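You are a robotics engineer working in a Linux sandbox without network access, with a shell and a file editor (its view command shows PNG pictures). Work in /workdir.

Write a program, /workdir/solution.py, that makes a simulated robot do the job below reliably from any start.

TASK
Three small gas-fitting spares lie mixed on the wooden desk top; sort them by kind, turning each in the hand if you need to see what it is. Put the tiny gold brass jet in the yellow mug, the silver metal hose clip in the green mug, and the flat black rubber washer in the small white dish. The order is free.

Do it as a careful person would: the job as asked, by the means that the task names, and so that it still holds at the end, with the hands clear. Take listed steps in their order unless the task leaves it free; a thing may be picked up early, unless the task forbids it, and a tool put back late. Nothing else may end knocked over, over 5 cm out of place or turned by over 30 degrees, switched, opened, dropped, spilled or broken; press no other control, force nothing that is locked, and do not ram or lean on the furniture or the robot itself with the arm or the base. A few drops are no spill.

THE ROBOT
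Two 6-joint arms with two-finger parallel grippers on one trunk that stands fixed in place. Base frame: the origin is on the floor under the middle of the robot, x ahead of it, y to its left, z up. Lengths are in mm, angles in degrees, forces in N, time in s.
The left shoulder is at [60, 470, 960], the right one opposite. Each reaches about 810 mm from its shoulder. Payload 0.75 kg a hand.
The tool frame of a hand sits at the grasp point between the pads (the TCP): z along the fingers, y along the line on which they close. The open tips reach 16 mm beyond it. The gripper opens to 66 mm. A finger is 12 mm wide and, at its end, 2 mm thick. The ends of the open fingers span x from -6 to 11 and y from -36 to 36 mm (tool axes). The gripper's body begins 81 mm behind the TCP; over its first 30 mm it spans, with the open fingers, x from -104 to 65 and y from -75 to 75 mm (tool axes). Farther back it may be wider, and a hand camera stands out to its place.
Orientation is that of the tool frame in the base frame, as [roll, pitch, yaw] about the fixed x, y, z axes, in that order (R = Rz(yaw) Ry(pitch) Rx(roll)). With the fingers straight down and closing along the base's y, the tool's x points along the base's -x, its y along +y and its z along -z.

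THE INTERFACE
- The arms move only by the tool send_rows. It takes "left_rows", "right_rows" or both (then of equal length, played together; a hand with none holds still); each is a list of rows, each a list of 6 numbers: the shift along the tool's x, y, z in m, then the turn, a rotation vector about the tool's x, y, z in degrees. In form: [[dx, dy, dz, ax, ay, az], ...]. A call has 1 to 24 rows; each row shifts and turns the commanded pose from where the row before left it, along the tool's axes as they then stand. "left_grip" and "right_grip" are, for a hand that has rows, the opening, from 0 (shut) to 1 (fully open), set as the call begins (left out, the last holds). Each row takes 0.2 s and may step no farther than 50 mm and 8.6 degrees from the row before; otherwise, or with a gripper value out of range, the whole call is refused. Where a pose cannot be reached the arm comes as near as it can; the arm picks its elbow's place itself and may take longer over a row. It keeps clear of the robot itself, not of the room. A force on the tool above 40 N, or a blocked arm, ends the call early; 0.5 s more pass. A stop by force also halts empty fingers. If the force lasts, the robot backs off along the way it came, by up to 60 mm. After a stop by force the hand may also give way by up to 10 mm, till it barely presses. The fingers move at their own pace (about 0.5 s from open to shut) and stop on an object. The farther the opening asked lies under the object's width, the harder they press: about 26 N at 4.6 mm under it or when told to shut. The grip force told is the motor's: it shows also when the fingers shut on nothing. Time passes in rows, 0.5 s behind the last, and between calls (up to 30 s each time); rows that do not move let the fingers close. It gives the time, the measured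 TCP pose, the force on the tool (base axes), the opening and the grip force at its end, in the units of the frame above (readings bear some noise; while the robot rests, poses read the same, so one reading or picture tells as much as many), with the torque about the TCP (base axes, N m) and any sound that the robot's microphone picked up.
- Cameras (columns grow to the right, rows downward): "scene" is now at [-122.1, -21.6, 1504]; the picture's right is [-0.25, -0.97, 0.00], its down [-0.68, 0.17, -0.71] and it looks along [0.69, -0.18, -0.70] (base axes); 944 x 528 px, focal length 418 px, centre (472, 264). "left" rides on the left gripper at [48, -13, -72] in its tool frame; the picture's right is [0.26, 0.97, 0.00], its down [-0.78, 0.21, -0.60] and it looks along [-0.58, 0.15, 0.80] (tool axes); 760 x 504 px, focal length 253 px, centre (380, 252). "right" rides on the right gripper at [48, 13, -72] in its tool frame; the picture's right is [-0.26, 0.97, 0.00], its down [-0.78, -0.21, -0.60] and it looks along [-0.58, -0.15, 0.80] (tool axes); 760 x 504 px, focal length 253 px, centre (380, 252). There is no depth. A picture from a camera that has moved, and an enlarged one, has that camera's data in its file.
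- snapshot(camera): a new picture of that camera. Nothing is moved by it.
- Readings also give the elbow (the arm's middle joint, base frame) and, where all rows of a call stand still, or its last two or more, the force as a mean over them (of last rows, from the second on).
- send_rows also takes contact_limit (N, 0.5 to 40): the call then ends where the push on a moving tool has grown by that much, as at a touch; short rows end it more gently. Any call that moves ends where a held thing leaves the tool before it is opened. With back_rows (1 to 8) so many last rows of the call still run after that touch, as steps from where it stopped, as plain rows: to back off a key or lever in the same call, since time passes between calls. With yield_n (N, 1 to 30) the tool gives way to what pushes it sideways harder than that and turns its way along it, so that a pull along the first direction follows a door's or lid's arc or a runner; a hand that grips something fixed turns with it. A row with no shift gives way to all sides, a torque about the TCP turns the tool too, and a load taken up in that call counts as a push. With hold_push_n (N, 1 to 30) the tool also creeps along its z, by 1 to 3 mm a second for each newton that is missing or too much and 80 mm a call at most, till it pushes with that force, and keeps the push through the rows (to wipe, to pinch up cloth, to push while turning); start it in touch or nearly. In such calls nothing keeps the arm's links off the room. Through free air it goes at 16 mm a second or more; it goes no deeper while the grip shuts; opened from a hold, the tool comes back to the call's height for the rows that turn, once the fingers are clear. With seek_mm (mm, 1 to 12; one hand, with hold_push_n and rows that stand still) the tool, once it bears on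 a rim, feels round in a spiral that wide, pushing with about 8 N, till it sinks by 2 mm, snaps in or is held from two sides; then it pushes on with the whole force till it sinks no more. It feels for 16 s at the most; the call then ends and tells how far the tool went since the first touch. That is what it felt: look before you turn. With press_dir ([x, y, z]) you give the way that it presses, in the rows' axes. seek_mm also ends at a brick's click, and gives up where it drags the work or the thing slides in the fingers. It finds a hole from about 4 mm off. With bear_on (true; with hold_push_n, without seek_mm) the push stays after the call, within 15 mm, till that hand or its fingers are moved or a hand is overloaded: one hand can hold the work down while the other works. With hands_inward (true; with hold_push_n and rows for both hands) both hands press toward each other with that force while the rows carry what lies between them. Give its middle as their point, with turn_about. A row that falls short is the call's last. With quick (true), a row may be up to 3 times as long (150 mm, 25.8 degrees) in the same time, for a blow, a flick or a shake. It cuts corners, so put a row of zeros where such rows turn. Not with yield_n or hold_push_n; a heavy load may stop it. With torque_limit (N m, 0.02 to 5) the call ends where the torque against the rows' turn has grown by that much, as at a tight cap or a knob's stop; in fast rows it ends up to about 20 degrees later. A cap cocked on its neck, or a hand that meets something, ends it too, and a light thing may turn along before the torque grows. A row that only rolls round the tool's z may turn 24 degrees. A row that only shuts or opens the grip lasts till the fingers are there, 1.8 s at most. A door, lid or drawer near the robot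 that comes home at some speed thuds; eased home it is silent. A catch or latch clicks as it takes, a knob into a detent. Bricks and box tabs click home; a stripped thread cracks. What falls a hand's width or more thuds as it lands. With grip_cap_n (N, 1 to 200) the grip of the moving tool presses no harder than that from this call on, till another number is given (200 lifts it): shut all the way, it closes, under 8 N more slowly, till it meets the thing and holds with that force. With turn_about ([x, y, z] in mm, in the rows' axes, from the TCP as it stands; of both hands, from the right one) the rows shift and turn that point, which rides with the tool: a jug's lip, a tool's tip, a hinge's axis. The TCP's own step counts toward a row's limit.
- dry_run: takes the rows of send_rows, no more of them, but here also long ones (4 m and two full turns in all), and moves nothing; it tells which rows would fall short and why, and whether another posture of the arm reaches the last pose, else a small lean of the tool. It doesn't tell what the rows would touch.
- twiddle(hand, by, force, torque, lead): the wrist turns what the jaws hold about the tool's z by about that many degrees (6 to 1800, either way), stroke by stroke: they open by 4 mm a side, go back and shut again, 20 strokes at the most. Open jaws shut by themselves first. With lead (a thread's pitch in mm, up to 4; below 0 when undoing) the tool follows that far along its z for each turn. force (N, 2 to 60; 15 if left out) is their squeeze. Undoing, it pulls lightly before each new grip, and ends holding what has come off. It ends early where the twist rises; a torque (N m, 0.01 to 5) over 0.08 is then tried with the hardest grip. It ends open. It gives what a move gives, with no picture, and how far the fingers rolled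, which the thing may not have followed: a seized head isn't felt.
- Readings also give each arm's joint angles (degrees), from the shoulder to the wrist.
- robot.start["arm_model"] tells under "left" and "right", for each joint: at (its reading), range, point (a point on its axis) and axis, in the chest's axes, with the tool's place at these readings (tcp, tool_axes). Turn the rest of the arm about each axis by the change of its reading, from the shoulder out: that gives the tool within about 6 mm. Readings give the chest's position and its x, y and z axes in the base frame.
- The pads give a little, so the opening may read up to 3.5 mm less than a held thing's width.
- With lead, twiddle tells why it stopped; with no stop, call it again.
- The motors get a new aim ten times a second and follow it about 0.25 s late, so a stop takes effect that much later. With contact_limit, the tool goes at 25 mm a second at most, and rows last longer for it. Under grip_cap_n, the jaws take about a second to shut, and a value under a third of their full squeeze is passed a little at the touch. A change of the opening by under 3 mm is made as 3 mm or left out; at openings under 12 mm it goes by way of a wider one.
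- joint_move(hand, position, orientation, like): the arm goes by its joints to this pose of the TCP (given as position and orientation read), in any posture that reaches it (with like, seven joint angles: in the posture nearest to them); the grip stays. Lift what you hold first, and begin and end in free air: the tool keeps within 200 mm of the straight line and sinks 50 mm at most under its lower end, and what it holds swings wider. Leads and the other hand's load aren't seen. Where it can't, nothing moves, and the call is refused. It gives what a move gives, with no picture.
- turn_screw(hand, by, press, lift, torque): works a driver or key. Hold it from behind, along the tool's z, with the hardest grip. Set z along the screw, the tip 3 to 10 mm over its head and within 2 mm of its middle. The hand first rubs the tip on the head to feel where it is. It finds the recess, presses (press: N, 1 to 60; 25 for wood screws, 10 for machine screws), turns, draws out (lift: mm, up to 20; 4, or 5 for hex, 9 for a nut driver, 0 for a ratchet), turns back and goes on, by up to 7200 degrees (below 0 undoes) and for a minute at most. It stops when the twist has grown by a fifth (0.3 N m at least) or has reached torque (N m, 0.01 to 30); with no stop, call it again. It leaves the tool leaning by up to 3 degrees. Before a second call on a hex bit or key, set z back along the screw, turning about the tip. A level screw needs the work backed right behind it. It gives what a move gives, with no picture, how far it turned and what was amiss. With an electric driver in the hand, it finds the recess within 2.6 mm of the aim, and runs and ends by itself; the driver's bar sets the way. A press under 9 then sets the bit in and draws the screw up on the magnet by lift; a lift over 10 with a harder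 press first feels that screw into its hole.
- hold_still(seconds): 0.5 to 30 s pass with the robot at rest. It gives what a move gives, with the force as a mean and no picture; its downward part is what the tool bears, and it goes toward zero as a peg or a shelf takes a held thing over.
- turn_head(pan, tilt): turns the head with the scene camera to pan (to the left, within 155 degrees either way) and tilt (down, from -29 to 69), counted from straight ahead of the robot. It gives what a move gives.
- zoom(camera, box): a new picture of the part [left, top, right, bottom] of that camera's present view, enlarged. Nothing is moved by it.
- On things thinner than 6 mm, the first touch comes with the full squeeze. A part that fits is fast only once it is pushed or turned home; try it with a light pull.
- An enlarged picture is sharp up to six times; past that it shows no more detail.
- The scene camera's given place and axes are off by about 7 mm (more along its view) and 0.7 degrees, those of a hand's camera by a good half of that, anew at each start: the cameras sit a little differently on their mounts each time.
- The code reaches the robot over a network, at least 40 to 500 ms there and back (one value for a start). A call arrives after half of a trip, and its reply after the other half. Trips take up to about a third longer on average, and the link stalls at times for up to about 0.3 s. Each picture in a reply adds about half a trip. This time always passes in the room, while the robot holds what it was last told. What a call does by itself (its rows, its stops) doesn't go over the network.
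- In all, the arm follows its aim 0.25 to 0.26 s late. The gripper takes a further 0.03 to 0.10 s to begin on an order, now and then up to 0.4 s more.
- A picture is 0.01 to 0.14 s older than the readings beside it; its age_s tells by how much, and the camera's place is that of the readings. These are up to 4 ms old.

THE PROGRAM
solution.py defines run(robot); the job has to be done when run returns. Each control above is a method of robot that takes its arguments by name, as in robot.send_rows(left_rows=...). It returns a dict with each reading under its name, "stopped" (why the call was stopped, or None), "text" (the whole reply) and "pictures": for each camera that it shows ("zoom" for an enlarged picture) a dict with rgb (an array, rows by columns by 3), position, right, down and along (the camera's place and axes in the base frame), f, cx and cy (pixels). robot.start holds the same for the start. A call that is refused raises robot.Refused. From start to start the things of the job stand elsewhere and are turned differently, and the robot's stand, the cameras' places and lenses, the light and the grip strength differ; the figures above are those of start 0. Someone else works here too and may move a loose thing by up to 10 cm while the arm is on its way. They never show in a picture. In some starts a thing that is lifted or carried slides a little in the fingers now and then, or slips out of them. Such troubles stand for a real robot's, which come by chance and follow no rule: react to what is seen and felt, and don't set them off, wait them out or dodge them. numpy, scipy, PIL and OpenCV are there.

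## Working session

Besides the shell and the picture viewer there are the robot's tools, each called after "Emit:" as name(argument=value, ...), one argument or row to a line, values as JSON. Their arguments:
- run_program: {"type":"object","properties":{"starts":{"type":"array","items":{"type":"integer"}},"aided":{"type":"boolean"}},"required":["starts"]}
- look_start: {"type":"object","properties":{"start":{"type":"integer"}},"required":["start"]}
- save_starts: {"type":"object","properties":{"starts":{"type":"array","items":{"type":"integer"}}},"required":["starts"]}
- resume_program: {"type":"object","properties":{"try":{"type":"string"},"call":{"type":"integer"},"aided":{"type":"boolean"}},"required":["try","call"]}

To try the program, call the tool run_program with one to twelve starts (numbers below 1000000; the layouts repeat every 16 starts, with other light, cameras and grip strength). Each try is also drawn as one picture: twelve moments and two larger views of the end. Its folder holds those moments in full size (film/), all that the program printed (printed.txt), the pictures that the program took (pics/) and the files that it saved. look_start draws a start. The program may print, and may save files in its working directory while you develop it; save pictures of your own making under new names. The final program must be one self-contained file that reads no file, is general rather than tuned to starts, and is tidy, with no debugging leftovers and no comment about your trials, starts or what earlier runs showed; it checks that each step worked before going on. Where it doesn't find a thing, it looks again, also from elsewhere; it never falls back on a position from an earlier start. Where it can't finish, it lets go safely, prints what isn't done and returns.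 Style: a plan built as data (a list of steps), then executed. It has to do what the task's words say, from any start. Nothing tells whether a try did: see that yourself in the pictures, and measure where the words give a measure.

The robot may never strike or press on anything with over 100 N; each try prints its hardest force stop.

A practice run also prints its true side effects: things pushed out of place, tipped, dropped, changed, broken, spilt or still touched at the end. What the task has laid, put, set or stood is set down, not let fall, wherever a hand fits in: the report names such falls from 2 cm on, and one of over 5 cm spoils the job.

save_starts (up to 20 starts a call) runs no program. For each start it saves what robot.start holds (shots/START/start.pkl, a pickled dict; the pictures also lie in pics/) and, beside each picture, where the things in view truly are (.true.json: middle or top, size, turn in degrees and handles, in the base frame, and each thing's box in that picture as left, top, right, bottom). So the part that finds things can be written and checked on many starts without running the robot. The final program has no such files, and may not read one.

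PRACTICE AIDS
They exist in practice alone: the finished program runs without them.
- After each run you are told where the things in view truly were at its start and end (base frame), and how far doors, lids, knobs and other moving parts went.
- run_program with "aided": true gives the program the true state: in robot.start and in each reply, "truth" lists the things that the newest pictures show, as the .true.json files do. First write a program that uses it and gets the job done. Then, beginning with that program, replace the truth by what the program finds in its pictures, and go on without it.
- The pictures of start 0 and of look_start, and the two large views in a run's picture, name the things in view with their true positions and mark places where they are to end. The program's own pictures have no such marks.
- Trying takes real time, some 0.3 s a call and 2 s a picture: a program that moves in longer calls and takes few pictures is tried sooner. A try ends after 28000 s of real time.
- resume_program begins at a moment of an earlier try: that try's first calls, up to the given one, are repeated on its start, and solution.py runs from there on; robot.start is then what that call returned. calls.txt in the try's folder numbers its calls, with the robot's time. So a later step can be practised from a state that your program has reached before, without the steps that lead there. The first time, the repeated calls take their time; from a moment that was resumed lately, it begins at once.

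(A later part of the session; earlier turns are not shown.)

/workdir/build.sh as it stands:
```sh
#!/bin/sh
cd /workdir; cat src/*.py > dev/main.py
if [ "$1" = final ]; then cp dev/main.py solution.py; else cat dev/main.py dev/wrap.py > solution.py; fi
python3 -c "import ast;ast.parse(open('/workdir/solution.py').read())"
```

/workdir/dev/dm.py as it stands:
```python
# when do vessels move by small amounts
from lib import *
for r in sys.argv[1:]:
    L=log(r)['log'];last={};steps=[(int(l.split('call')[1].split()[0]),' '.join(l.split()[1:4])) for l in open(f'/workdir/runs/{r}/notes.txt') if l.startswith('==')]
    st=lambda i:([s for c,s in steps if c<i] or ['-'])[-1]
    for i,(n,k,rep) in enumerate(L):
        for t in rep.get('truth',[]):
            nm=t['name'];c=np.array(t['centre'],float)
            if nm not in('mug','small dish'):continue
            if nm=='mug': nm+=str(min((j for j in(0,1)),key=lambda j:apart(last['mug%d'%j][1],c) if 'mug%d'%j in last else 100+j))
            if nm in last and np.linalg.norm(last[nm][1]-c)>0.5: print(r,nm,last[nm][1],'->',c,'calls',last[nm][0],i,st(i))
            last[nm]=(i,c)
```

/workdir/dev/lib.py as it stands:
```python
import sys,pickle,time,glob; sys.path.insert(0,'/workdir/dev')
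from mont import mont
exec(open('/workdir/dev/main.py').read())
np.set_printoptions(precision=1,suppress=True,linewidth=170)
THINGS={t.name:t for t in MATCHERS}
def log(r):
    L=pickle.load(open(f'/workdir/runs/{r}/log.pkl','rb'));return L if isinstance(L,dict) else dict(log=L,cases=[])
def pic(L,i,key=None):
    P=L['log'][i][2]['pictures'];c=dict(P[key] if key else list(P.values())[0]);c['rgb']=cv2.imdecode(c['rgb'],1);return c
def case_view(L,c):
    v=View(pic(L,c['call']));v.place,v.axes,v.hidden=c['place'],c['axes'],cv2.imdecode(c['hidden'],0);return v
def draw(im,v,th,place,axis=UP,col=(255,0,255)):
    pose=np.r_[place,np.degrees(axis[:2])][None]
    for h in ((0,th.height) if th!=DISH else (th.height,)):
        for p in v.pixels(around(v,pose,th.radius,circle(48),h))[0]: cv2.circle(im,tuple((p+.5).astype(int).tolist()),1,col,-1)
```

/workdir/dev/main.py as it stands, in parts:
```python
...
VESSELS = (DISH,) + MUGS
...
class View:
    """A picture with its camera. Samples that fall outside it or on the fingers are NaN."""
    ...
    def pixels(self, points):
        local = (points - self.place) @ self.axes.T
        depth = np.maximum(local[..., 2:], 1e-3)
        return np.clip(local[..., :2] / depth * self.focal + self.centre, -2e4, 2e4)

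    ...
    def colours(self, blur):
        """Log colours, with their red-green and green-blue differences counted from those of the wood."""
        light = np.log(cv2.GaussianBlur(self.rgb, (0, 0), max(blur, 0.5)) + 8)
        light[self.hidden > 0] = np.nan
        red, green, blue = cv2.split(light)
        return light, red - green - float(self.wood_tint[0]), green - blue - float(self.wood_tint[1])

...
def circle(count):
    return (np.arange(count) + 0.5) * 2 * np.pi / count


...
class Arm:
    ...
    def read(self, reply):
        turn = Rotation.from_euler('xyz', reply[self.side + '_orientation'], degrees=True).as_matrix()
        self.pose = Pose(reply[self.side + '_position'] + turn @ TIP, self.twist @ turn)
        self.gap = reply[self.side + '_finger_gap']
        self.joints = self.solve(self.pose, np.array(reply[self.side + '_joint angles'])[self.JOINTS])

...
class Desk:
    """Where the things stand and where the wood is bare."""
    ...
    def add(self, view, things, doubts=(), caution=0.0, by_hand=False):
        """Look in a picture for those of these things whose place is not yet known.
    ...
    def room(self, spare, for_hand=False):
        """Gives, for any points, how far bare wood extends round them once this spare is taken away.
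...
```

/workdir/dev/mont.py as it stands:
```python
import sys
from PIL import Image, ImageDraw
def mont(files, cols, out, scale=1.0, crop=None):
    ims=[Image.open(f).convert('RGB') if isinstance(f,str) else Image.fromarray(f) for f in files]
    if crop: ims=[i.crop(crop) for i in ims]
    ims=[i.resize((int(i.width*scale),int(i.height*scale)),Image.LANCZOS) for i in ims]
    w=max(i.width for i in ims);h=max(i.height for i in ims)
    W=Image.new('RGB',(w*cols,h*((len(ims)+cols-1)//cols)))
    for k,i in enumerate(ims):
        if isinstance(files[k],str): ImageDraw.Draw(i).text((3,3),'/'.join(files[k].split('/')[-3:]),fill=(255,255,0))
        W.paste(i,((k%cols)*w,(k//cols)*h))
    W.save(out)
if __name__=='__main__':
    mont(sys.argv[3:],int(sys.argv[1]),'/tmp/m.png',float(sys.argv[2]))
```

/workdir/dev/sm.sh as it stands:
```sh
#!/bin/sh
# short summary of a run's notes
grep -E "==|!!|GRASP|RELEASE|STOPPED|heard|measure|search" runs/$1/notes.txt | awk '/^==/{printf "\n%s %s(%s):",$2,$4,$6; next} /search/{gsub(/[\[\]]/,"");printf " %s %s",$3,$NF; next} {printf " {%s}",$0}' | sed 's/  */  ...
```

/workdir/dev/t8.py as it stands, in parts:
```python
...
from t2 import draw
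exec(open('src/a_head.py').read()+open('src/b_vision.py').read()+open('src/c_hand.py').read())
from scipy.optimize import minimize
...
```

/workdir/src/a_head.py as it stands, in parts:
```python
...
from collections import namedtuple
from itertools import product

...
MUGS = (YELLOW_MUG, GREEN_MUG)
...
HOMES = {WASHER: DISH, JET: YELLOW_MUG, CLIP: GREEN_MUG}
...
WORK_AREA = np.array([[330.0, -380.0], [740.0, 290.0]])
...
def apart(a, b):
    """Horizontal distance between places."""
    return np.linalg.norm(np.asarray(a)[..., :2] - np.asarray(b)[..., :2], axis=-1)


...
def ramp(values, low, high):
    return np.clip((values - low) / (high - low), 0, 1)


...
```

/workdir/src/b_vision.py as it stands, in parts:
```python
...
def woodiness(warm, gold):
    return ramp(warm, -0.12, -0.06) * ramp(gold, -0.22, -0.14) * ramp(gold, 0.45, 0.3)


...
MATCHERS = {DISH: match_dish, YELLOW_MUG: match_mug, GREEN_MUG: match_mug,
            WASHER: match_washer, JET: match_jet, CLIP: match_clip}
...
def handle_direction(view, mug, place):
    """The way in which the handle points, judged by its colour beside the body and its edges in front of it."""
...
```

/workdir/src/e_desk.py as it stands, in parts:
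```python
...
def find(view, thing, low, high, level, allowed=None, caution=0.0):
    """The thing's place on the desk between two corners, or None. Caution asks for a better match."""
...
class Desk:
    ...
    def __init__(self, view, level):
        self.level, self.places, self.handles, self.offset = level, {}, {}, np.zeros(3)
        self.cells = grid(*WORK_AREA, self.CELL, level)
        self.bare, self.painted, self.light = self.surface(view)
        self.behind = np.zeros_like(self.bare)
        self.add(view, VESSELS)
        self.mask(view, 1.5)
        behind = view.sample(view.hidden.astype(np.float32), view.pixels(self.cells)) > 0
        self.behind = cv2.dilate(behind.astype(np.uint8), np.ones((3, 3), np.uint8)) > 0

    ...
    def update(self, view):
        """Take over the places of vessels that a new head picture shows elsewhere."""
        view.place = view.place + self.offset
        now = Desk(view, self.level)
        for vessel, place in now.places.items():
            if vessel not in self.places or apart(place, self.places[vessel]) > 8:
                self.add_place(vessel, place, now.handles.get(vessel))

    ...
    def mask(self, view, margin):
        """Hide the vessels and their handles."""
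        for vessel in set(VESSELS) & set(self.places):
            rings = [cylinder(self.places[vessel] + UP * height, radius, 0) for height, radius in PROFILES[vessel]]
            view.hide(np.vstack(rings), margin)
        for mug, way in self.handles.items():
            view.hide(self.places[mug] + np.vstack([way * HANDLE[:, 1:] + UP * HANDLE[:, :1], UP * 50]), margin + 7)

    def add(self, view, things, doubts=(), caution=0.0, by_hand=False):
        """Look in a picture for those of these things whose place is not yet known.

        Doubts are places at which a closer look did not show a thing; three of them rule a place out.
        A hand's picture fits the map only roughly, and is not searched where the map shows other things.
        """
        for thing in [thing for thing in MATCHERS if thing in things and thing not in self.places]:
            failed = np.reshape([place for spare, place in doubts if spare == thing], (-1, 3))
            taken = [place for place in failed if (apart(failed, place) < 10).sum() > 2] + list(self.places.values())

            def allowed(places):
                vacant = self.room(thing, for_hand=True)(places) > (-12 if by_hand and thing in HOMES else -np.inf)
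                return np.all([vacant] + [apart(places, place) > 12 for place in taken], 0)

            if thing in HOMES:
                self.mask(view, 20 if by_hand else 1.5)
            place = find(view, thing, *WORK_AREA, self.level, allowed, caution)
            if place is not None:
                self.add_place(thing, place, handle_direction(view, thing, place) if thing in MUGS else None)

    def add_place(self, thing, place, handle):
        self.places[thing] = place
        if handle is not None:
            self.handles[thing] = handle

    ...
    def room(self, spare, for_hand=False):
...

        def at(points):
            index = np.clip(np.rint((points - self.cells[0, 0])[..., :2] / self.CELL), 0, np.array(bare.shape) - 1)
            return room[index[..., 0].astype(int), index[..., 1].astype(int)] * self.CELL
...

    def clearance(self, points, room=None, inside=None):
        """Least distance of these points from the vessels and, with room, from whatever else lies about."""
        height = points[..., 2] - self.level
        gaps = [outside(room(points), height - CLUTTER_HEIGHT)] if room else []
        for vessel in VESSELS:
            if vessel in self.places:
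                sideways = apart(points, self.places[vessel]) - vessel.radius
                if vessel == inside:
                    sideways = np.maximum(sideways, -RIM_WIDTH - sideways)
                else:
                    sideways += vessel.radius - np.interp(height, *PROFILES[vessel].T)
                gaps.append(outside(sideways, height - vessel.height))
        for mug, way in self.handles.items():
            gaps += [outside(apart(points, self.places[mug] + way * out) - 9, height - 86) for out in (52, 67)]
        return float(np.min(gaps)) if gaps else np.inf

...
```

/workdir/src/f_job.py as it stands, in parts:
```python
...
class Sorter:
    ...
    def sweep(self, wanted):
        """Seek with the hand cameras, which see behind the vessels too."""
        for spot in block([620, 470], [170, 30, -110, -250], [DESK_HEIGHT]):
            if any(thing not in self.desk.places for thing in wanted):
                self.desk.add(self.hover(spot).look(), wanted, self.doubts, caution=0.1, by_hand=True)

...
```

Emit:
run_program(
  starts=[30,25],
  aided=true,
)

```text
start 30: the program ran to its end; ended at 270 s after 157 calls; force stops 0; side effects: none; picture: runs/019_start30/film.png
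truly, at the start (base frame, mm): brass jet middle [464.0, -103.0, 806.0], turned 64.0 degrees; mug middle [623.0, -51.0, 847.0], turned -6.0 degrees; hose clip middle [533.0, -132.0, 804.0], turned -40.0 degrees; mug middle [648.0, -150.0, 847.0], turned 0.0 degrees; gas washer middle [507.0, 86.0, 801.0], turned -162.0 degrees; small dish middle [593.0, 67.0, 818.0], turned 72.0 degrees; gas receipt middle [580.0, -300.0, 800.0], its own corners [[519.0, -360.0, 800.0], [617.0, -378.0, 800.0], [641.0, -240.0, 800.0], [543.0, -222.0, 800.0]], 100% lying open; calculator equals key middle [568.0, 202.0, 825.0], slid to -0.0 (shut 0.0, open 3.0); calculator zero key middle [566.0, 231.0, 825.0], slid to -0.0 (shut 0.0, open 3.0); calculator plus key middle [599.0, 175.0, 825.0], slid to -0.0 (shut 0.0, open 3.0); calculator clear key middle [564.0, 259.0, 825.0], slid to -0.0 (shut 0.0, open 3.0); calculator nine key middle [597.0, 204.0, 825.0], slid to -0.0 (shut 0.0, open 3.0); garlic roll middle [558.0, -491.0, 823.0]; calculator eight key middle [595.0, 233.0, 825.0], slid to -0.0 (shut 0.0, open 3.0); calculator minus key middle [628.0, 177.0, 825.0], slid to -0.0 (shut 0.0, open 3.0); calculator seven key middle [593.0, 261.0, 825.0], slid to -0.0 (shut 0.0, open 3.0)
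truly, at the end (base frame, mm): mug middle [623.0, -51.0, 847.0], turned -6.0 degrees; mug middle [648.0, -150.0, 847.0], turned 0.0 degrees; gas washer middle [635.0, 92.0, 805.0], turned -146.0 degrees; small dish middle [630.0, 95.0, 818.0], turned 72.0 degrees; calculator clear key middle [564.0, 259.0, 825.0], slid to -0.0 (shut 0.0, open 3.0); calculator zero key middle [566.0, 231.0, 825.0], slid to -0.0 (shut 0.0, open 3.0); calculator equals key middle [568.0, 202.0, 825.0], slid to -0.0 (shut 0.0, open 3.0); calculator seven key middle [593.0, 261.0, 825.0], slid to -0.0 (shut 0.0, open 3.0); garlic roll middle [558.0, -491.0, 823.0]; gas receipt middle [580.0, -300.0, 800.0], its own corners [[519.0, -360.0, 800.0], [617.0, -378.0, 800.0], [641.0, -240.0, 800.0], [543.0, -222.0, 800.0]], 100% lying open; calculator eight key middle [595.0, 233.0, 825.0], slid to -0.0 (shut 0.0, open 3.0)
truly, parts that move: calculator equals key slides from 0 (shut) to 3 (open) mm: -0 at the start, -0 to -0 on the way, -0 at the end; calculator zero key slides from 0 (shut) to 3 (open) mm: -0 at the start, -0 to -0 on the way, -0 at the end; calculator plus key slides from 0 (shut) to 3 (open) mm: -0 at the start, -0 to -0 on the way, -0 at the end; calculator clear key slides from 0 (shut) to 3 (open) mm: -0 at the start, -0 to -0 on the way, -0 at the end; calculator nine key slides from 0 (shut) to 3 (open) mm: -0 at the start, -0 to -0 on the way, -0 at the end; calculator eight key slides from 0 (shut) to 3 (open) mm: -0 at the start, -0 to -0 on the way, -0 at the end; calculator minus key slides from 0 (shut) to 3 (open) mm: -0 at the start, -0 to -0 on the way, -0 at the end; calculator seven key slides from 0 (shut) to 3 (open) mm: -0 at the start, -0 to -0 on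 the way, -0 at the end
9 [620. 170.] l lean 19 [('hos', 'd10')]
11 [470. 170.] l lean 10 [('rub', 'd11')]
13 [620.  30.] l lean 28 []
15 [470.  30.] l lean 12 [('rub', 'd11')]
18 [ 620. -110.] r lean 21 []
20 [ 470. -110.] r lean 10 [('bra', 'd16'), ('hos', 'd12')]
22 [ 620. -250.] r lean 13 [('hos', 'd23')]
24 [ 470. -250.] r lean 11 [('bra', 'd24')]
in dish False
138 [620. 170.] l lean 19 []
140 [470. 170.] l lean 11 []
142 [620.  30.] l lean 28 []
144 [470.  30.] l lean 14 []
147 [ 620. -110.] r lean 22 []
149 [ 470. -110.] r lean 9 []
151 [ 620. -250.] r lean 14 []
153 [ 470. -250.] r lean 10 []
in dish True
calls 157 pics 56 cpu 45

start 25: the program ran to its end; ended at 396 s after 235 calls; force stops 0; side effects: none; picture: runs/019_start25/film.png
truly, at the start (base frame, mm): brass jet middle [493.0, 89.0, 806.0], turned -136.0 degrees; mug middle [608.0, -40.0, 847.0], turned 0.0 degrees; hose clip middle [492.0, -161.0, 804.0], turned 124.0 degrees; mug middle [598.0, -150.0, 847.0], turned 0.0 degrees; gas washer middle [486.0, 11.0, 801.0], turned 160.0 degrees; small dish middle [573.0, 65.0, 818.0], turned 2.0 degrees; calculator equals key middle [518.0, 201.0, 825.0], slid to -0.0 (shut 0.0, open 3.0); calculator zero key middle [516.0, 230.0, 825.0], slid to -0.0 (shut 0.0, open 3.0); calculator plus key middle [549.0, 175.0, 825.0], slid to -0.0 (shut 0.0, open 3.0); calculator clear key middle [514.0, 259.0, 825.0], slid to -0.0 (shut 0.0, open 3.0); calculator nine key middle [547.0, 204.0, 825.0], slid to -0.0 (shut 0.0, open 3.0); calculator eight key middle [545.0, 232.0, 825.0], slid to -0.0 (shut 0.0, open 3.0); calculator seven key middle [543.0, 261.0, 825.0], slid to -0.0 (shut 0.0, open 3.0); calculator minus key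 middle [578.0, 177.0, 825.0], slid to -0.0 (shut 0.0, open 3.0); gas receipt middle [530.0, -300.0, 800.0], its own corners [[469.0, -360.0, 800.0], [567.0, -378.0, 800.0], [591.0, -240.0, 800.0], [493.0, -222.0, 800.0]], 100% lying open; calculator six key middle [576.0, 206.0, 825.0], slid to -0.0 (shut 0.0, open 3.0)
truly, at the end (base frame, mm): mug middle [608.0, -40.0, 847.0], turned 0.0 degrees; mug middle [598.0, -150.0, 847.0], turned 0.0 degrees; gas washer middle [597.0, 85.0, 805.0], turned 167.0 degrees; small dish middle [594.0, 89.0, 818.0], turned 3.0 degrees; calculator clear key middle [514.0, 259.0, 825.0], slid to -0.0 (shut 0.0, open 3.0); calculator zero key middle [516.0, 230.0, 825.0], slid to -0.0 (shut 0.0, open 3.0); calculator seven key middle [543.0, 261.0, 825.0], slid to -0.0 (shut 0.0, open 3.0); calculator equals key middle [518.0, 201.0, 825.0], slid to -0.0 (shut 0.0, open 3.0); garlic roll middle [508.0, -491.0, 823.0]; calculator eight key middle [545.0, 232.0, 825.0], slid to -0.0 (shut 0.0, open 3.0); gas receipt middle [530.0, -300.0, 800.0], its own corners [[469.0, -360.0, 800.0], [567.0, -378.0, 800.0], [591.0, -240.0, 800.0], [493.0, -222.0, 800.0]], 100% lying open; calculator nine key middle [547.0, 204.0, 825.0], slid to -0.0 (shut 0.0, open 3.0); calculator four key middle [571.0, 263.0, 825.0], slid to -0.0 (shut 0.0, open 3.0); calculator five key middle [574.0, 234.0, 825.0], slid to -0.0 (shut 0.0, open 3.0); calculator plus key middle [549.0, 175.0, 825.0], slid to -0.0 (shut 0.0, open 3.0); calculator six key middle [576.0, 206.0, 825.0], slid to -0.0 (shut 0.0, open 3.0)
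truly, parts that move: calculator equals key slides from 0 (shut) to 3 (open) mm: -0 at the start, -0 to -0 on the way, -0 at the end; calculator zero key slides from 0 (shut) to 3 (open) mm: -0 at the start, -0 to -0 on the way, -0 at the end; calculator plus key slides from 0 (shut) to 3 (open) mm: -0 at the start, -0 to -0 on the way, -0 at the end; calculator clear key slides from 0 (shut) to 3 (open) mm: -0 at the start, -0 to -0 on the way, -0 at the end; calculator nine key slides from 0 (shut) to 3 (open) mm: -0 at the start, -0 to -0 on the way, -0 at the end; calculator eight key slides from 0 (shut) to 3 (open) mm: -0 at the start, -0 to -0 on the way, -0 at the end; calculator seven key slides from 0 (shut) to 3 (open) mm: -0 at the start, -0 to -0 on the way, -0 at the end; calculator minus key slides from 0 (shut) to 3 (open) mm: -0 at the start, -0 to -0 on the way, -0 at the end
9 [620. 170.] l lean 19 []
11 [470. 170.] l lean 10 []
13 [620.  30.] l lean 28 [('hos', 'd65')]
15 [470.  30.] l lean 12 [('rub', 'd26'), ('bra', 'd20')]
18 [ 620. -110.] r lean 22 []
20 [ 470. -110.] r lean 10 [('hos', 'd23')]
22 [ 620. -250.] r lean 13 []
24 [ 470. -250.] r lean 10 [('bra', 'd66')]
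in dish False
brass jet: it was put down for the other hand
rubber washer: the hand camera does not show it
rubber washer: the hand camera does not show it
rubber washer: something on the desk was moved
216 [620. 170.] l lean 19 []
218 [470. 170.] l lean 11 []
220 [620.  30.] l lean 27 []
222 [470.  30.] l lean 13 []
225 [ 620. -110.] r lean 22 []
227 [ 470. -110.] r lean 11 []
229 [ 620. -250.] r lean 13 []
231 [ 470. -250.] r lean 11 []
in dish True
calls 235 pics 79 cpu 62
```

```bash
cd /workdir && dev/sm.sh 019_start25 | grep -v "^free_hands" | cut -c1-230 | sed -n 2,40p; cd dev; python3 dm.py 019_start25 019_start30; python3 - <<'E'
from lib import *
L=log('019_start25')['log'];last=None
for i,(n,k,rep) in enumerate(L):
    for t in rep.get('truth',[]):
        if t['name']=='gas washer' and (last is None or np.abs(np.array(t['centre'])-last).max()>3): print(i,t['centre'],end='; ');last=np.array(t['centre'])
E
```

```text
locate washer(28): dish 0.97 mug 0.87 mug 0.86 washer 0.95 jet 0.68 clip 0.76 washer 0.00 { GRASP left swivel 0 lean 15 knee 60 clear 19.2 handles [0, 0]}
approach washer(29): washer 0.95 washer 0.95 washer 0.94 washer 0.95 washer 0.93 washer 0.92
land washer(42): washer 0.92 washer 0.91
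grip washer(58):
carry washer(60): dish 0.37 mug 0.36 mug 0.86 { RELEASE lean 31 entry [ 9.4 -7.5 43.5] deep [ 9.4 -7.5 5.5]} dish 0.72 { measure white dish [595.2 88.9 806.2] [-3.8 -0.4] 0.92} dish 0.55 mug 0.88 mug 0.86 { RELEASE lean 28 entry [
put washer(66):
confirm washer(76): washer 0.93
locate jet(79): dish 0.97 mug 0.87 mug 0.87 washer 0.83 jet 0.68 clip 0.75 washer 0.00 { GRASP left swivel 0 lean 9 knee 60 clear 21.3 handles [0, 0]}
approach jet(80): jet 0.67 jet 0.73 jet 0.71 jet 0.74 jet 0.77 jet 0.82
land jet(91): jet 0.78 jet 0.78
grip jet(107):
carry jet(108): dish 0.43 mug 0.86 mug 0.86 {!! SETBACK it was put down for the other hand}
locate clip(121): dish 0.97 mug 0.87 mug 0.86 washer 0.83 jet 0.70 clip 0.77 washer 0.00 { GRASP right swivel -15 lean 9 knee 60 clear 16.9 handles [0, 0]}
approach clip(122): clip 0.74 washer 0.00 clip 0.82 washer 0.21 clip 0.74 washer 0.43 clip 0.73 washer 0.34 clip 0.79 washer 0.09 clip 0.84 washer 0.38
land clip(133): clip 0.86 washer 0.06
grip clip(141):
carry clip(142): dish 0.97 mug 0.86 mug 0.11 { RELEASE lean 20 entry [ -6.9 -4.2 109. ] deep [ 4.9 3. 71. ]} mug 0.80 { measure green mug [ 578.5 -149. 798.4] [ 0.8 -1.1] 0.79}
put clip(145):
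confirm clip(149):
inspect -(150): dish 0.97 mug 0.87 mug 0.87 washer 0.83 jet 0.70 clip 0.28
locate washer(153): dish 0.97 mug 0.87 mug 0.87 washer 0.83 jet 0.70 clip 0.35 { GRASP right swivel 0 lean 33 knee 10 clear -8.4 handles [0, 0]}
approach washer(154): washer 0.83 washer 0.43 {!! SETBACK the hand camera does not show it}
locate jet(159): dish 0.97 mug 0.87 mug 0.86 washer 0.83 jet 0.70 clip 0.36 { GRASP right swivel 0 lean 12 knee 60 clear 36.5 handles [0, 0]}
approach jet(160): jet 0.70 jet 0.69 jet 0.69 jet 0.72 jet 0.76 jet 0.80
land jet(172): jet 0.81 jet 0.81
grip jet(188):
carry jet(189): dish 0.55 mug 0.04 mug 0.00 { RELEASE lean 38 entry [-13.2 -10.7 109. ] deep [ 5. 4.1 79. ]} mug 0.70 { measure yellow mug [587.1 -36.2 798.4] [ 2. -1.4] 0.69}
put jet(192):
confirm jet(196):
inspect -(197): dish 0.97 mug 0.87 mug 0.87 washer 0.83 jet 0.10 clip 0.27
locate washer(200): dish 0.97 mug 0.87 mug 0.86 washer 0.83 jet 0.09 clip 0.36 { GRASP right swivel 30 lean 42 knee 60 clear -6.0 handles [0, 0]}
approach washer(201): washer 0.83 washer 0.43 {!! SETBACK the hand camera does not show it}
inspect -(204): dish 0.97 mug 0.87 mug 0.87 washer 0.83 jet 0.10 clip 0.35
locate washer(207): dish 0.97 mug 0.87 mug 0.86 washer 0.83 jet 0.09 clip 0.36 { GRASP right swivel 15 lean 36 knee 60 clear -8.3 handles [0, 0]}
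approach washer(208): washer 0.82 {!! SETBACK something on the desk was moved}
inspect -(210): dish 0.97 mug 0.87 mug 0.87 washer 0.34 jet 0.10 clip 0.36 dish 0.97 mug 0.87 mug 0.87 washer 0.33 jet 0.10 clip 0.36 washer 0.15 jet 0.07 clip 0.19 washer 0.23 jet 0.16 clip 0.11 washer 0.46 jet 0.24 clip 0.15 was
019_start25 small dish [573.  65. 818.] -> [593.  88. 818.] calls 34 35 approach rubber washer
019_start25 small dish [593.  88. 818.] -> [594.  87. 818.] calls 71 72 put rubber washer
019_start25 small dish [594.  87. 818.] -> [594.  89. 818.] calls 74 75 put rubber washer
019_start30 small dish [593.  67. 818.] -> [636.  90. 818.] calls 34 35 approach rubber washer
019_start30 small dish [636.  90. 818.] -> [638.  92. 818.] calls 35 36 approach rubber washer
019_start30 small dish [638.  92. 818.] -> [637.  92. 819.] calls 60 61 put rubber washer
019_start30 small dish [637.  92. 819.] -> [636.  92. 820.] calls 61 62 put rubber washer
019_start30 small dish [636.  92. 820.] -> [635.  93. 820.] calls 62 63 put rubber washer
019_start30 small dish [635.  93. 820.] -> [633.  94. 821.] calls 63 64 put rubber washer
019_start30 small dish [633.  94. 821.] -> [630.  95. 818.] calls 64 65 put rubber washer
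0 [486.0, 11.0, 801.0]; 62 [579.0, 52.0, 850.0]; 65 [597.0, 84.0, 850.0]; 67 [596.0, 86.0, 841.0]; 68 [598.0, 84.0, 845.0]; 69 [596.0, 83.0, 814.0]; 70 [595.0, 84.0, 807.0]; 
```

```bash
cd /workdir && grep -n "search rubber washer.*0.83\|search rubber washer.*0.43" runs/019_start25/notes.txt | head -4; cd dev; python3 - <<'E'
from lib import *
L=log('019_start25')
cs=[c for c in L['cases'] if c['thing']=='rubber washer' and 0.8<c['match']<0.85]
c=cs[0];v=case_view(L,c);im=v.rgb.astype(np.uint8).copy();p=v.pixels(c['found']).astype(int);print(c['call'],p)
cv2.drawContours(im,cv2.findContours(v.hidden,cv2.RETR_LIST,cv2.CHAIN_APPROX_NONE)[0],-1,(0,255,255),1);cv2.circle(im,tuple(p.tolist()),18,(255,0,255),1)
a=cv2.resize(im[max(0,p[1]-70):p[1]+70,p[0]-100:p[0]+100],None,fx=3.7,fy=3.7,interpolation=cv2.INTER_CUBIC)
c=[c for c in L['cases'] if c['thing']=='rubber washer' and c['call']>154][1];v=case_view(L,c);b=v.rgb.astype(np.uint8).copy();print(c['call'])
mont([im,a,b],2,'/tmp/m.png',0.8)
E
```

```text
170:  search rubber washer [ 736.4 -371.7  800. ] 0.83
252:  search rubber washer [ 736.3 -371.6  800. ] 0.83
270:  search rubber washer [ 497.3 -163.   800. ] 0.43
327:  search rubber washer [ 736.3 -371.7  800. ] 0.83
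80 [771 109]
157
```

View /tmp/m.png

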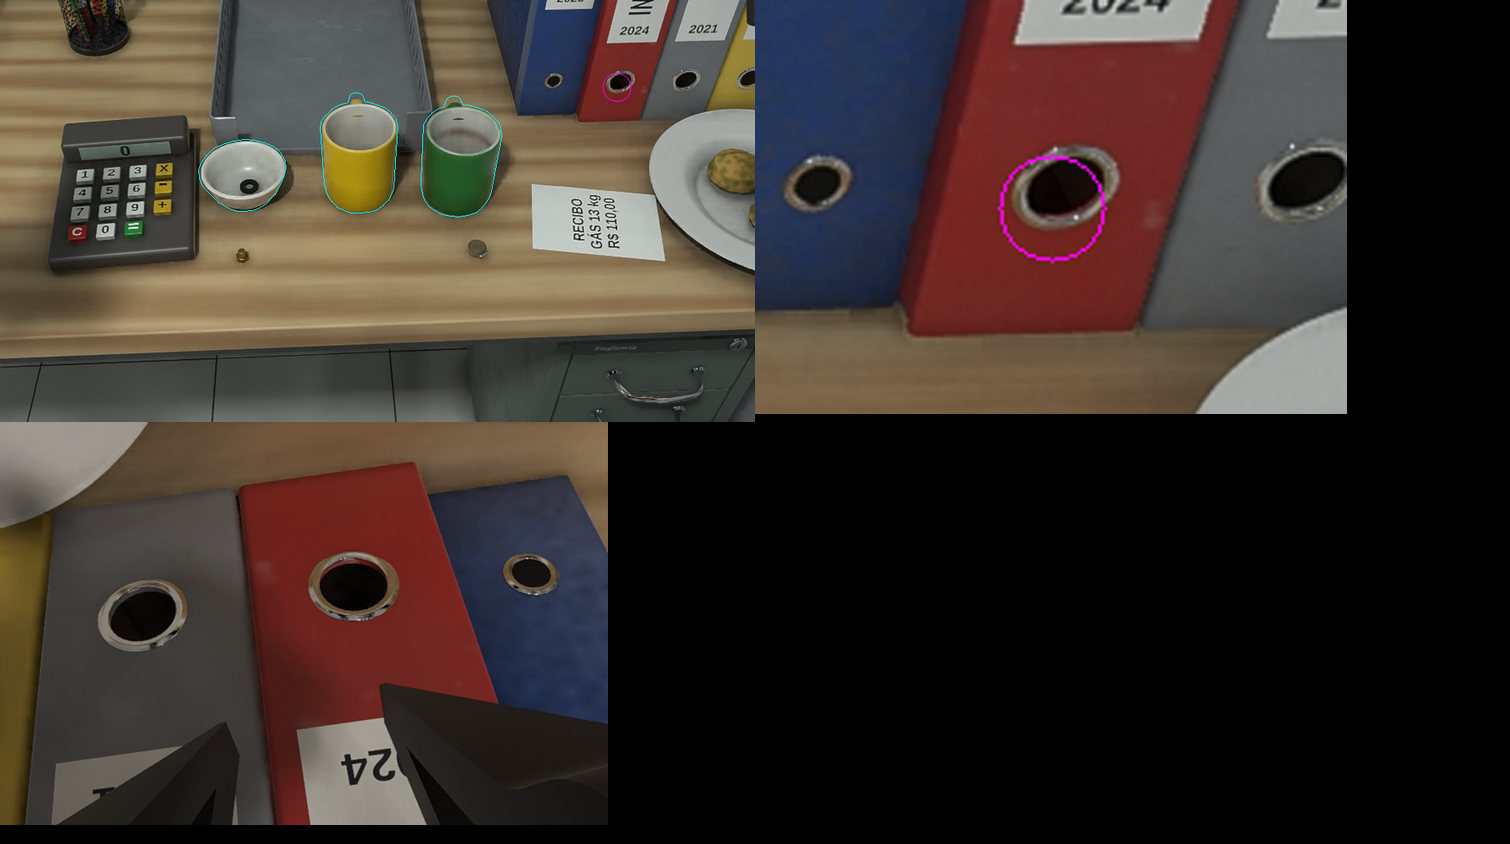

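```bash
cd /workdir/dev && cat > r1.py <<'E'
from lib import *
import warnings;warnings.simplefilter('ignore')
from multiprocessing import Pool
def job(r):
    L=log(r);out=[];seen=set();ims=None
    for c in L['cases']:
        n,k,rep=L['log'][c['call']]
        if k['camera']!='scene' or c['thing'] not in ('rubber washer','brass jet','hose clip') or c['match']<0.55 or c['high'][0]-c['low'][0]<300: continue
        key=(c['thing'],tuple((c['found']//15).astype(int)))
        if key in seen or k['box'][2]-k['box'][0]<300: continue
        seen.add(key);d=Desk(View(pic(L,c['call'])),800.)
        out.append((float(d.room(THINGS[c['thing']],True)(c['found'])),r,c['call'],c['thing'],c['found'][:2].astype(int),round(c['match'],2)))
        if ims is None: ims=(np.dstack([d.bare*200,d.bare*160,d.behind*255]).astype(np.uint8))[::-1,::-1]
    return out,ims
if __name__=='__main__':
    X=Pool(4).map(job,sys.argv[1:]);R=sorted(sum([x[0] for x in X],[]),key=lambda x:x[0])
    print(len(R));[print(x) for x in R[:9]]
    mont([np.ascontiguousarray(x[1]) for x in X if x[1] is not None],6,'/tmp/m.png',1.1)
E
python3 r1.py $(ls ../runs | grep -E "^01[235789]")
```

```text
52
(-6.590699672698975, '019_start25', 80, 'rubber washer', array([ 736, -371]), 0.83)
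(-4.199999809265137, '015_start4', 7, 'brass jet', array([495, -47]), 0.78)
(-4.199999809265137, '015_start7', 7, 'brass jet', array([ 485, -148]), 0.75)
(-4.199999809265137, '018_start14', 7, 'brass jet', array([471, -98]), 0.77)
(-3.0, '012_start9', 7, 'brass jet', array([499,  90]), 0.71)
(-3.0, '012_start9', 88, 'brass jet', array([449,   4]), 0.69)
(-3.0, '013_start12', 7, 'brass jet', array([ 514, -129]), 0.68)
(-3.0, '013_start13', 7, 'brass jet', array([ 497, -136]), 0.75)
(-3.0, '013_start13', 7, 'hose clip', array([426, -71]), 0.78)
```

View /tmp/m.png

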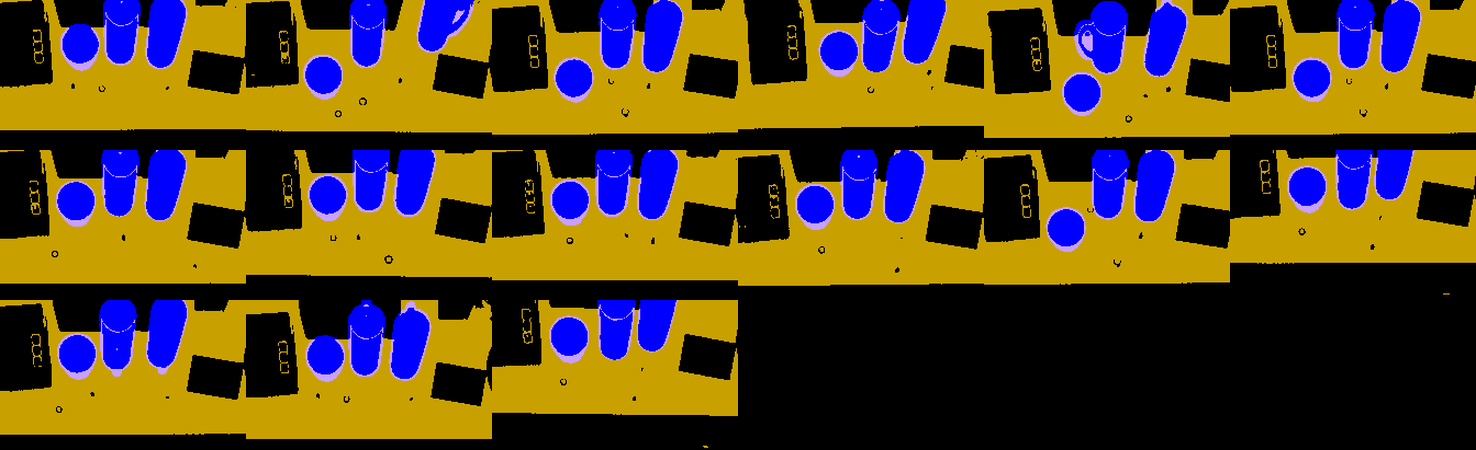

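```bash
cd /workdir && python3 - <<'E'
p='src/b_vision.py';s=open(p).read()
s=s.replace("return ramp(warm, -0.12, -0.06) * ramp(gold, -0.22, -0.14) * ramp(gold, 0.45, 0.3)","return ramp(warm, -0.12, -0.06) * ramp(warm, 0.5, 0.35) * ramp(gold, -0.22, -0.14) * ramp(gold, 0.45, 0.3)")
open(p,'w').write(s)
p='src/e_desk.py';s=open(p).read()
old=s[s.index("    def add(self, view, things"):s.index("    def add_place")]
new='''    def add(self, view, things, doubts=(), caution=0.0, margin=1.5):
        """Look in a picture for those of these things whose place is not yet known."""
        for thing in [thing for thing in MATCHERS if thing in things and thing not in self.places]:
            if thing in HOMES:
                self.mask(view, margin)
            place = find(view, thing, *WORK_AREA, self.level, partial(self.possible, thing, doubts), caution)
            if place is not None:
                self.add_place(thing, place, handle_direction(view, thing, place) if thing in MUGS else None)

    def possible(self, thing, doubts, places):
        """At which places might the thing be? A spare lies on the wood, and not where it was thrice sought in vain."""
        failed = np.reshape([place for spare, place in doubts if spare == thing], (-1, 3))
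        taken = [place for place in failed if (apart(failed, place) < 10).sum() > 2] + list(self.places.values())
        possible = self.room(thing, for_hand=True)(places) > -12 if thing in HOMES else np.full(len(places), True)
        return np.all([possible] + [apart(places, place) > 12 for place in taken], 0)

'''
s=s.replace(old,new)
s=s.replace('''        self.behind = np.zeros_like(self.bare)
''','')
open(p,'w').write(s)
p='src/f_job.py';s=open(p).read()
s=s.replace("caution=0.1, by_hand=True)","caution=0.1, margin=20)")
open(p,'w').write(s)
p='src/a_head.py';s=open(p).read()
s=s.replace("from itertools import product","from functools import partial\nfrom itertools import product")
open(p,'w').write(s)
E
./build.sh; cd dev; python3 r1.py $(ls ../runs | grep -E "^01[235789]")
cat > r2.py <<'E'
# whole survey on logged overview pictures: what is found, against truth
from lib import *
import warnings;warnings.simplefilter('ignore')
from multiprocessing import Pool
NAMES={'hose clip':'hose clip','brass jet':'brass jet','rubber washer':'gas washer'}
_s=search;S=[]
def search(v,t,p,st):
    r=_s(v,t,p,st);S.append((t.name,r,len(p)));return r
def job(r):
    L=log(r);out=[];T={};calls={c['call'] for c in L['cases'] if c['thing']=='brass jet' and c['high'][0]-c['low'][0]>300};seen=set()
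    for i,(n,k,rep) in enumerate(L['log']):
        T.update({t['name']:np.array(t['centre'],float) for t in rep.get('truth',[])})
        if i not in calls or k['camera']!='scene' or k['box'][2]-k['box'][0]<300: continue
        now={t['name']:np.array(t['centre'],float) for t in rep.get('truth',[])}
        key=tuple(tuple((now.get(n,np.zeros(3))//8).astype(int)) for n in NAMES.values())
        if key in seen: continue
        seen.add(key);v=View(pic(L,i));d=Desk(v,800.);S.clear();d.add(v,HOMES,caution=0.1)
        for nm,s,n in S:
            if n<2000 or s.place is None: continue
            t=now.get(NAMES[nm]);on=t is not None and t[2]<808 and not (nm[0]=='r' and 803<t[2]<809)
            out.append((nm,on,on and apart(t,s.place)<25,round(s.match,2),r[1:].replace('_start','s'),i,s.place[:2].astype(int).tolist()))
    return out
if __name__=='__main__':
    R=sum(Pool(4).map(job,sys.argv[1:]),[])
    for nm in NAMES:
        print(nm,'true',len([x for x in R if x[0]==nm and x[2]]),sorted([x[3:6] for x in R if x[0]==nm and x[2]])[:5]);print('   false',sorted([x[3:] for x in R if x[0]==nm and not x[2]])[::-1][:5])
E
python3 r2.py $(ls ../runs | grep -E "^01[235789]")
```

```text
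52
(-6.590699672698975, '019_start25', 80, 'rubber washer', array([ 736, -371]), 0.83)
(-4.199999809265137, '015_start4', 7, 'brass jet', array([495, -47]), 0.78)
(-4.199999809265137, '015_start7', 7, 'brass jet', array([ 485, -148]), 0.75)
(-4.199999809265137, '018_start14', 7, 'brass jet', array([471, -98]), 0.77)
(-3.0, '012_start9', 7, 'brass jet', array([499,  90]), 0.71)
(-3.0, '012_start9', 88, 'brass jet', array([449,   4]), 0.69)
(-3.0, '013_start12', 7, 'brass jet', array([ 514, -129]), 0.68)
(-3.0, '013_start13', 7, 'brass jet', array([ 497, -136]), 0.75)
(-3.0, '013_start13', 7, 'hose clip', array([426, -71]), 0.78)
hose clip true 0 []
   false []
brass jet true 0 []
   false []
rubber washer true 0 []
   false []
```

```bash
cd /workdir/dev && sed -i 's/^def job(r):/import lib;lib.search=search\ndef job(r):/' r2.py && python3 r2.py $(ls ../runs | grep -E "^01[235789]"); python3 - <<'E'
from lib import *
L=log('019_start25');v=View(pic(L,80));d=Desk(v,800.)
print(d.bare[::-1,::-1][:22,-26:].astype(int))
l,w,g=v.colours(1.5);print(v.wood_tint,[(w[y,x],g[y,x]) for x,y in ((771,130),(771,75),(690,120),(850,130))])
E
```

```text
hose clip true 44 [(0.58, '18s14', 104), (0.59, '18s14', 7), (0.59, '18s14', 68), (0.63, '15s8', 7), (0.63, '15s8', 96)]
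   false [(0.42, '19s30', 135, [542, 290]), (0.39, '15s13', 112, [641, -103]), (0.39, '13s13', 104, [641, -102]), (0.38, '18s22', 137, [643, -86]), (0.38, '12s9', 161, [654, -93])]
brass jet true 37 [(0.65, '19s30', 7), (0.65, '19s30', 69), (0.68, '12s9', 120), (0.68, '13s12', 7), (0.68, '15s5', 7)]
   false [(0.3, '19s30', 135, [583, -16]), (0.28, '15s4', 132, [556, -30]), (0.28, '13s12', 82, [600, 190]), (0.26, '19s30', 103, [584, -15]), (0.26, '13s15', 120, [552, -112])]
rubber washer true 19 [(0.94, '13s13', 36), (0.94, '13s13', 71), (0.94, '15s5', 7), (0.94, '17s13', 8), (0.95, '13s12', 7)]
   false [(0.83, '19s25', 200, [736, -371]), (0.83, '19s25', 153, [736, -371]), (0.83, '19s25', 122, [736, -371]), (0.83, '19s25', 80, [736, -371]), (0.38, '18s22', 72, [673, 161])]
[[0 0 0 0 0 0 0 0 0 0 0 0 0 0 0 0 0 0 1 0 0 0 0 0 0 0]
 [0 0 0 0 0 0 0 0 0 0 0 0 0 0 0 0 0 0 1 1 0 0 0 0 0 0]
 [0 0 0 0 0 0 0 0 0 0 0 0 0 0 0 0 0 0 1 1 1 0 0 0 0 0]
 [0 0 0 0 0 0 0 0 0 0 0 0 0 0 0 0 0 0 0 1 1 1 0 0 0 0]
 [0 0 0 0 0 0 0 0 0 0 0 0 0 0 0 0 0 0 0 0 1 1 1 0 0 0]
 [0 0 0 0 0 0 0 0 0 0 0 0 0 0 0 0 0 0 0 0 0 0 0 0 0 0]
 [0 0 0 0 0 0 0 0 0 0 0 0 0 0 0 0 0 0 0 0 0 0 0 0 0 0]
 [0 0 0 0 0 0 0 0 0 0 0 0 0 0 0 0 0 0 0 0 0 0 0 0 0 0]
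 [0 0 0 0 0 0 0 0 0 0 0 0 0 0 0 0 0 0 0 0 0 0 0 0 0 0]
 [0 0 0 0 0 0 0 0 0 0 0 0 0 0 0 0 0 0 0 0 0 0 0 0 0 0]
 [0 0 0 0 0 0 0 0 0 0 0 0 0 0 0 0 0 0 0 0 0 0 0 0 0 0]
 [0 0 0 0 0 0 0 0 0 0 0 0 0 0 0 0 0 0 0 0 0 0 0 0 0 0]
 [0 0 0 0 0 0 0 0 0 0 0 0 0 0 0 0 0 0 0 0 0 0 0 0 0 0]
 [0 0 0 0 0 0 0 0 0 0 0 0 0 0 0 0 0 0 0 0 0 0 0 0 0 0]
 [0 0 0 0 0 0 0 0 0 0 0 0 0 0 0 0 0 0 0 0 0 0 0 0 0 0]
 [0 0 0 0 0 0 0 0 0 0 0 0 0 0 0 0 0 0 0 0 0 0 0 0 0 0]
 [0 0 0 0 0 0 0 0 0 0 0 0 0 0 0 0 0 0 0 0 0 0 0 0 0 0]
 [1 1 0 0 0 0 0 0 0 0 0 0 0 0 0 0 0 0 0 0 0 0 0 0 0 0]
 [1 1 0 0 0 0 0 0 0 0 0 0 0 0 0 0 0 0 0 0 0 0 0 0 0 0]
 [1 1 0 0 0 0 0 0 0 0 0 0 0 0 0 0 0 0 0 0 0 0 0 0 0 0]
 [1 1 0 0 0 0 0 0 0 0 0 0 0 0 0 0 0 0 0 0 0 0 0 0 0 0]
 [1 1 0 0 0 0 0 0 0 0 0 0 0 0 0 0 0 0 0 0 0 0 0 0 0 0]]
(np.float32(0.14256668), np.float32(0.29879713)) [(np.float32(0.8298805), np.float32(-0.1602714)), (np.float32(0.77266526), np.float32(-0.2084291)), (np.float32(-0.44587922), np.float32(-0.7418637)), (np.float32(-0.16965961), np.float32(-0.29662895))]
```

```bash
cd /workdir && python3 - <<'E'
p='src/e_desk.py';s=open(p).read()
old=s[s.index("    def possible(self"):s.index("    def add_place")]
new='''    def possible(self, thing, doubts, places):
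        """Where might the thing be? A spare has wood round it, and is not where it was thrice sought in vain."""
        failed = np.reshape([place for spare, place in doubts if spare == thing], (-1, 3))
        taken = [place for place in failed if (apart(failed, place) < 10).sum() > 2] + list(self.places.values())
        wood = self.value_at(cv2.blur(np.float32(self.bare | self.behind), (15, 15)), places)
        return np.all([(wood > 0.3) | (thing in VESSELS)] + [apart(places, place) > 12 for place in taken], 0)

    def value_at(self, chart, points):
        index = np.clip(np.rint((points - self.cells[0, 0])[..., :2] / self.CELL), 0, np.array(chart.shape) - 1)
        return chart[index[..., 0].astype(int), index[..., 1].astype(int)]

'''
s=s.replace(old,new)
old=s[s.index("\n        def at(points):"):s.index("    def clearance")]
s=s.replace(old,"        return partial(self.value_at, room * self.CELL)\n\n")
s=s.replace('''        self.add(view, VESSELS)
''','''        self.behind = np.zeros_like(self.bare)
        self.add(view, VESSELS)
''')
open(p,'w').write(s)
E
./build.sh; cd dev; python3 r2.py $(ls ../runs | grep -E "^01[235789]"); grep -n "def room" -A18 ../src/e_desk.py
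```

```text
hose clip true 44 [(0.58, '18s14', 7), (0.58, '18s14', 104), (0.59, '18s14', 68), (0.63, '15s8', 7), (0.63, '15s8', 64)]
   false [(0.41, '19s30', 135, [542, 290]), (0.39, '18s22', 137, [643, -86]), (0.39, '15s13', 112, [643, -104]), (0.39, '13s13', 104, [642, -102]), (0.38, '12s9', 161, [654, -93])]
brass jet true 37 [(0.65, '19s30', 7), (0.65, '19s30', 69), (0.68, '12s9', 120), (0.68, '13s12', 7), (0.68, '15s5', 7)]
   false [(0.3, '19s30', 135, [583, -16]), (0.28, '15s4', 132, [556, -30]), (0.26, '19s30', 103, [584, -15]), (0.26, '13s15', 120, [551, -112]), (0.21, '18s14', 139, [592, -73])]
rubber washer true 19 [(0.94, '15s5', 7), (0.94, '17s13', 8), (0.95, '13s12', 7), (0.95, '13s13', 7), (0.95, '13s13', 36)]
   false [(0.38, '18s22', 72, [673, 161]), (0.38, '18s14', 104, [734, 165]), (0.37, '18s22', 105, [673, 161]), (0.37, '15s5', 88, [695, 147]), (0.37, '15s13', 42, [669, 147])]
105:    def room(self, spare, for_hand=False):
106-        """Gives, for any points, how far bare wood extends round them once this spare is taken away.
107-
108-        For the hand, the desk's edge is no limit, and the vessels are left to clearance, which knows their shape.
109-        """
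110-        bare = self.bare | (self.behind & for_hand)
111-        if spare in self.places:
112-            bare[apart(self.cells, self.places[spare]) < 20] = True
113-        for thing in set(self.places) - {spare} - set(VESSELS if for_hand else ()):
114-            bare[apart(self.cells, self.places[thing]) < max(thing.radius, 12)] = False
115-        bare = cv2.medianBlur(bare.astype(np.uint8), 3)
116-        if for_hand:
117-            bare[np.cumsum(bare, 0) < 3] = 1
118-        room = cv2.distanceTransform(bare, cv2.DIST_L2, 5) - cv2.distanceTransform(1 - bare, cv2.DIST_L2, 5)
119-        return partial(self.value_at, room * self.CELL)
120-
121-    def clearance(self, points, room=None, inside=None):
122-        """Least distance of these points from the vessels and, with room, from whatever else lies about."""
123-        height = points[..., 2] - self.level
```

```bash
cd /workdir && for r in $(ls runs | grep -E "^01[235789]"); do awk -v r=$r '/RELEASE/{l=$3} /measure white/{gsub(/[\[\]]/," ");z=$6} /== put rubber/{p=1} p&&/TOUCH/{printf "%s lean %s floor %.1f touch %.1f diff %.1f\n", r,l,z+5.5,$2,$2-z-5.5;p=0}' runs/$r/notes.txt; done | sort -k3 -n
```

```text
012_start1 lean 17 floor 806.9 touch 805.0 diff -1.9
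017_start13 lean 19 floor 806.1 touch 804.8 diff -1.3
013_start3 lean 20 floor 807.9 touch 806.0 diff -1.9
012_start2 lean 22 floor 803.6 touch 802.1 diff -1.5
012_start6 lean 23 floor 812.3 touch 810.1 diff -2.2
015_start5 lean 24 floor 807.5 touch 805.4 diff -2.1
015_start4 lean 26 floor 810.5 touch 809.4 diff -1.1
015_start7 lean 27 floor 809.4 touch 807.1 diff -2.3
018_start22 lean 28 floor 812.0 touch 810.5 diff -1.5
019_start25 lean 28 floor 812.4 touch 811.2 diff -1.2
013_start12 lean 29 floor 808.0 touch 806.1 diff -1.9
015_start10 lean 29 floor 801.8 touch 799.9 diff -1.9
013_start11 lean 30 floor 806.9 touch 807.0 diff 0.1
015_start8 lean 30 floor 809.9 touch 808.3 diff -1.6
018_start14 lean 31 floor 805.5 touch 804.9 diff -0.6
012_start9 lean 32 floor 813.1 touch 812.1 diff -1.0
019_start30 lean 36 floor 805.9 touch 807.2 diff 1.3
015_start13 lean 37 floor 804.3 touch 805.5 diff 1.2
013_start15 lean 38 floor 804.2 touch 812.7 diff 8.5
```

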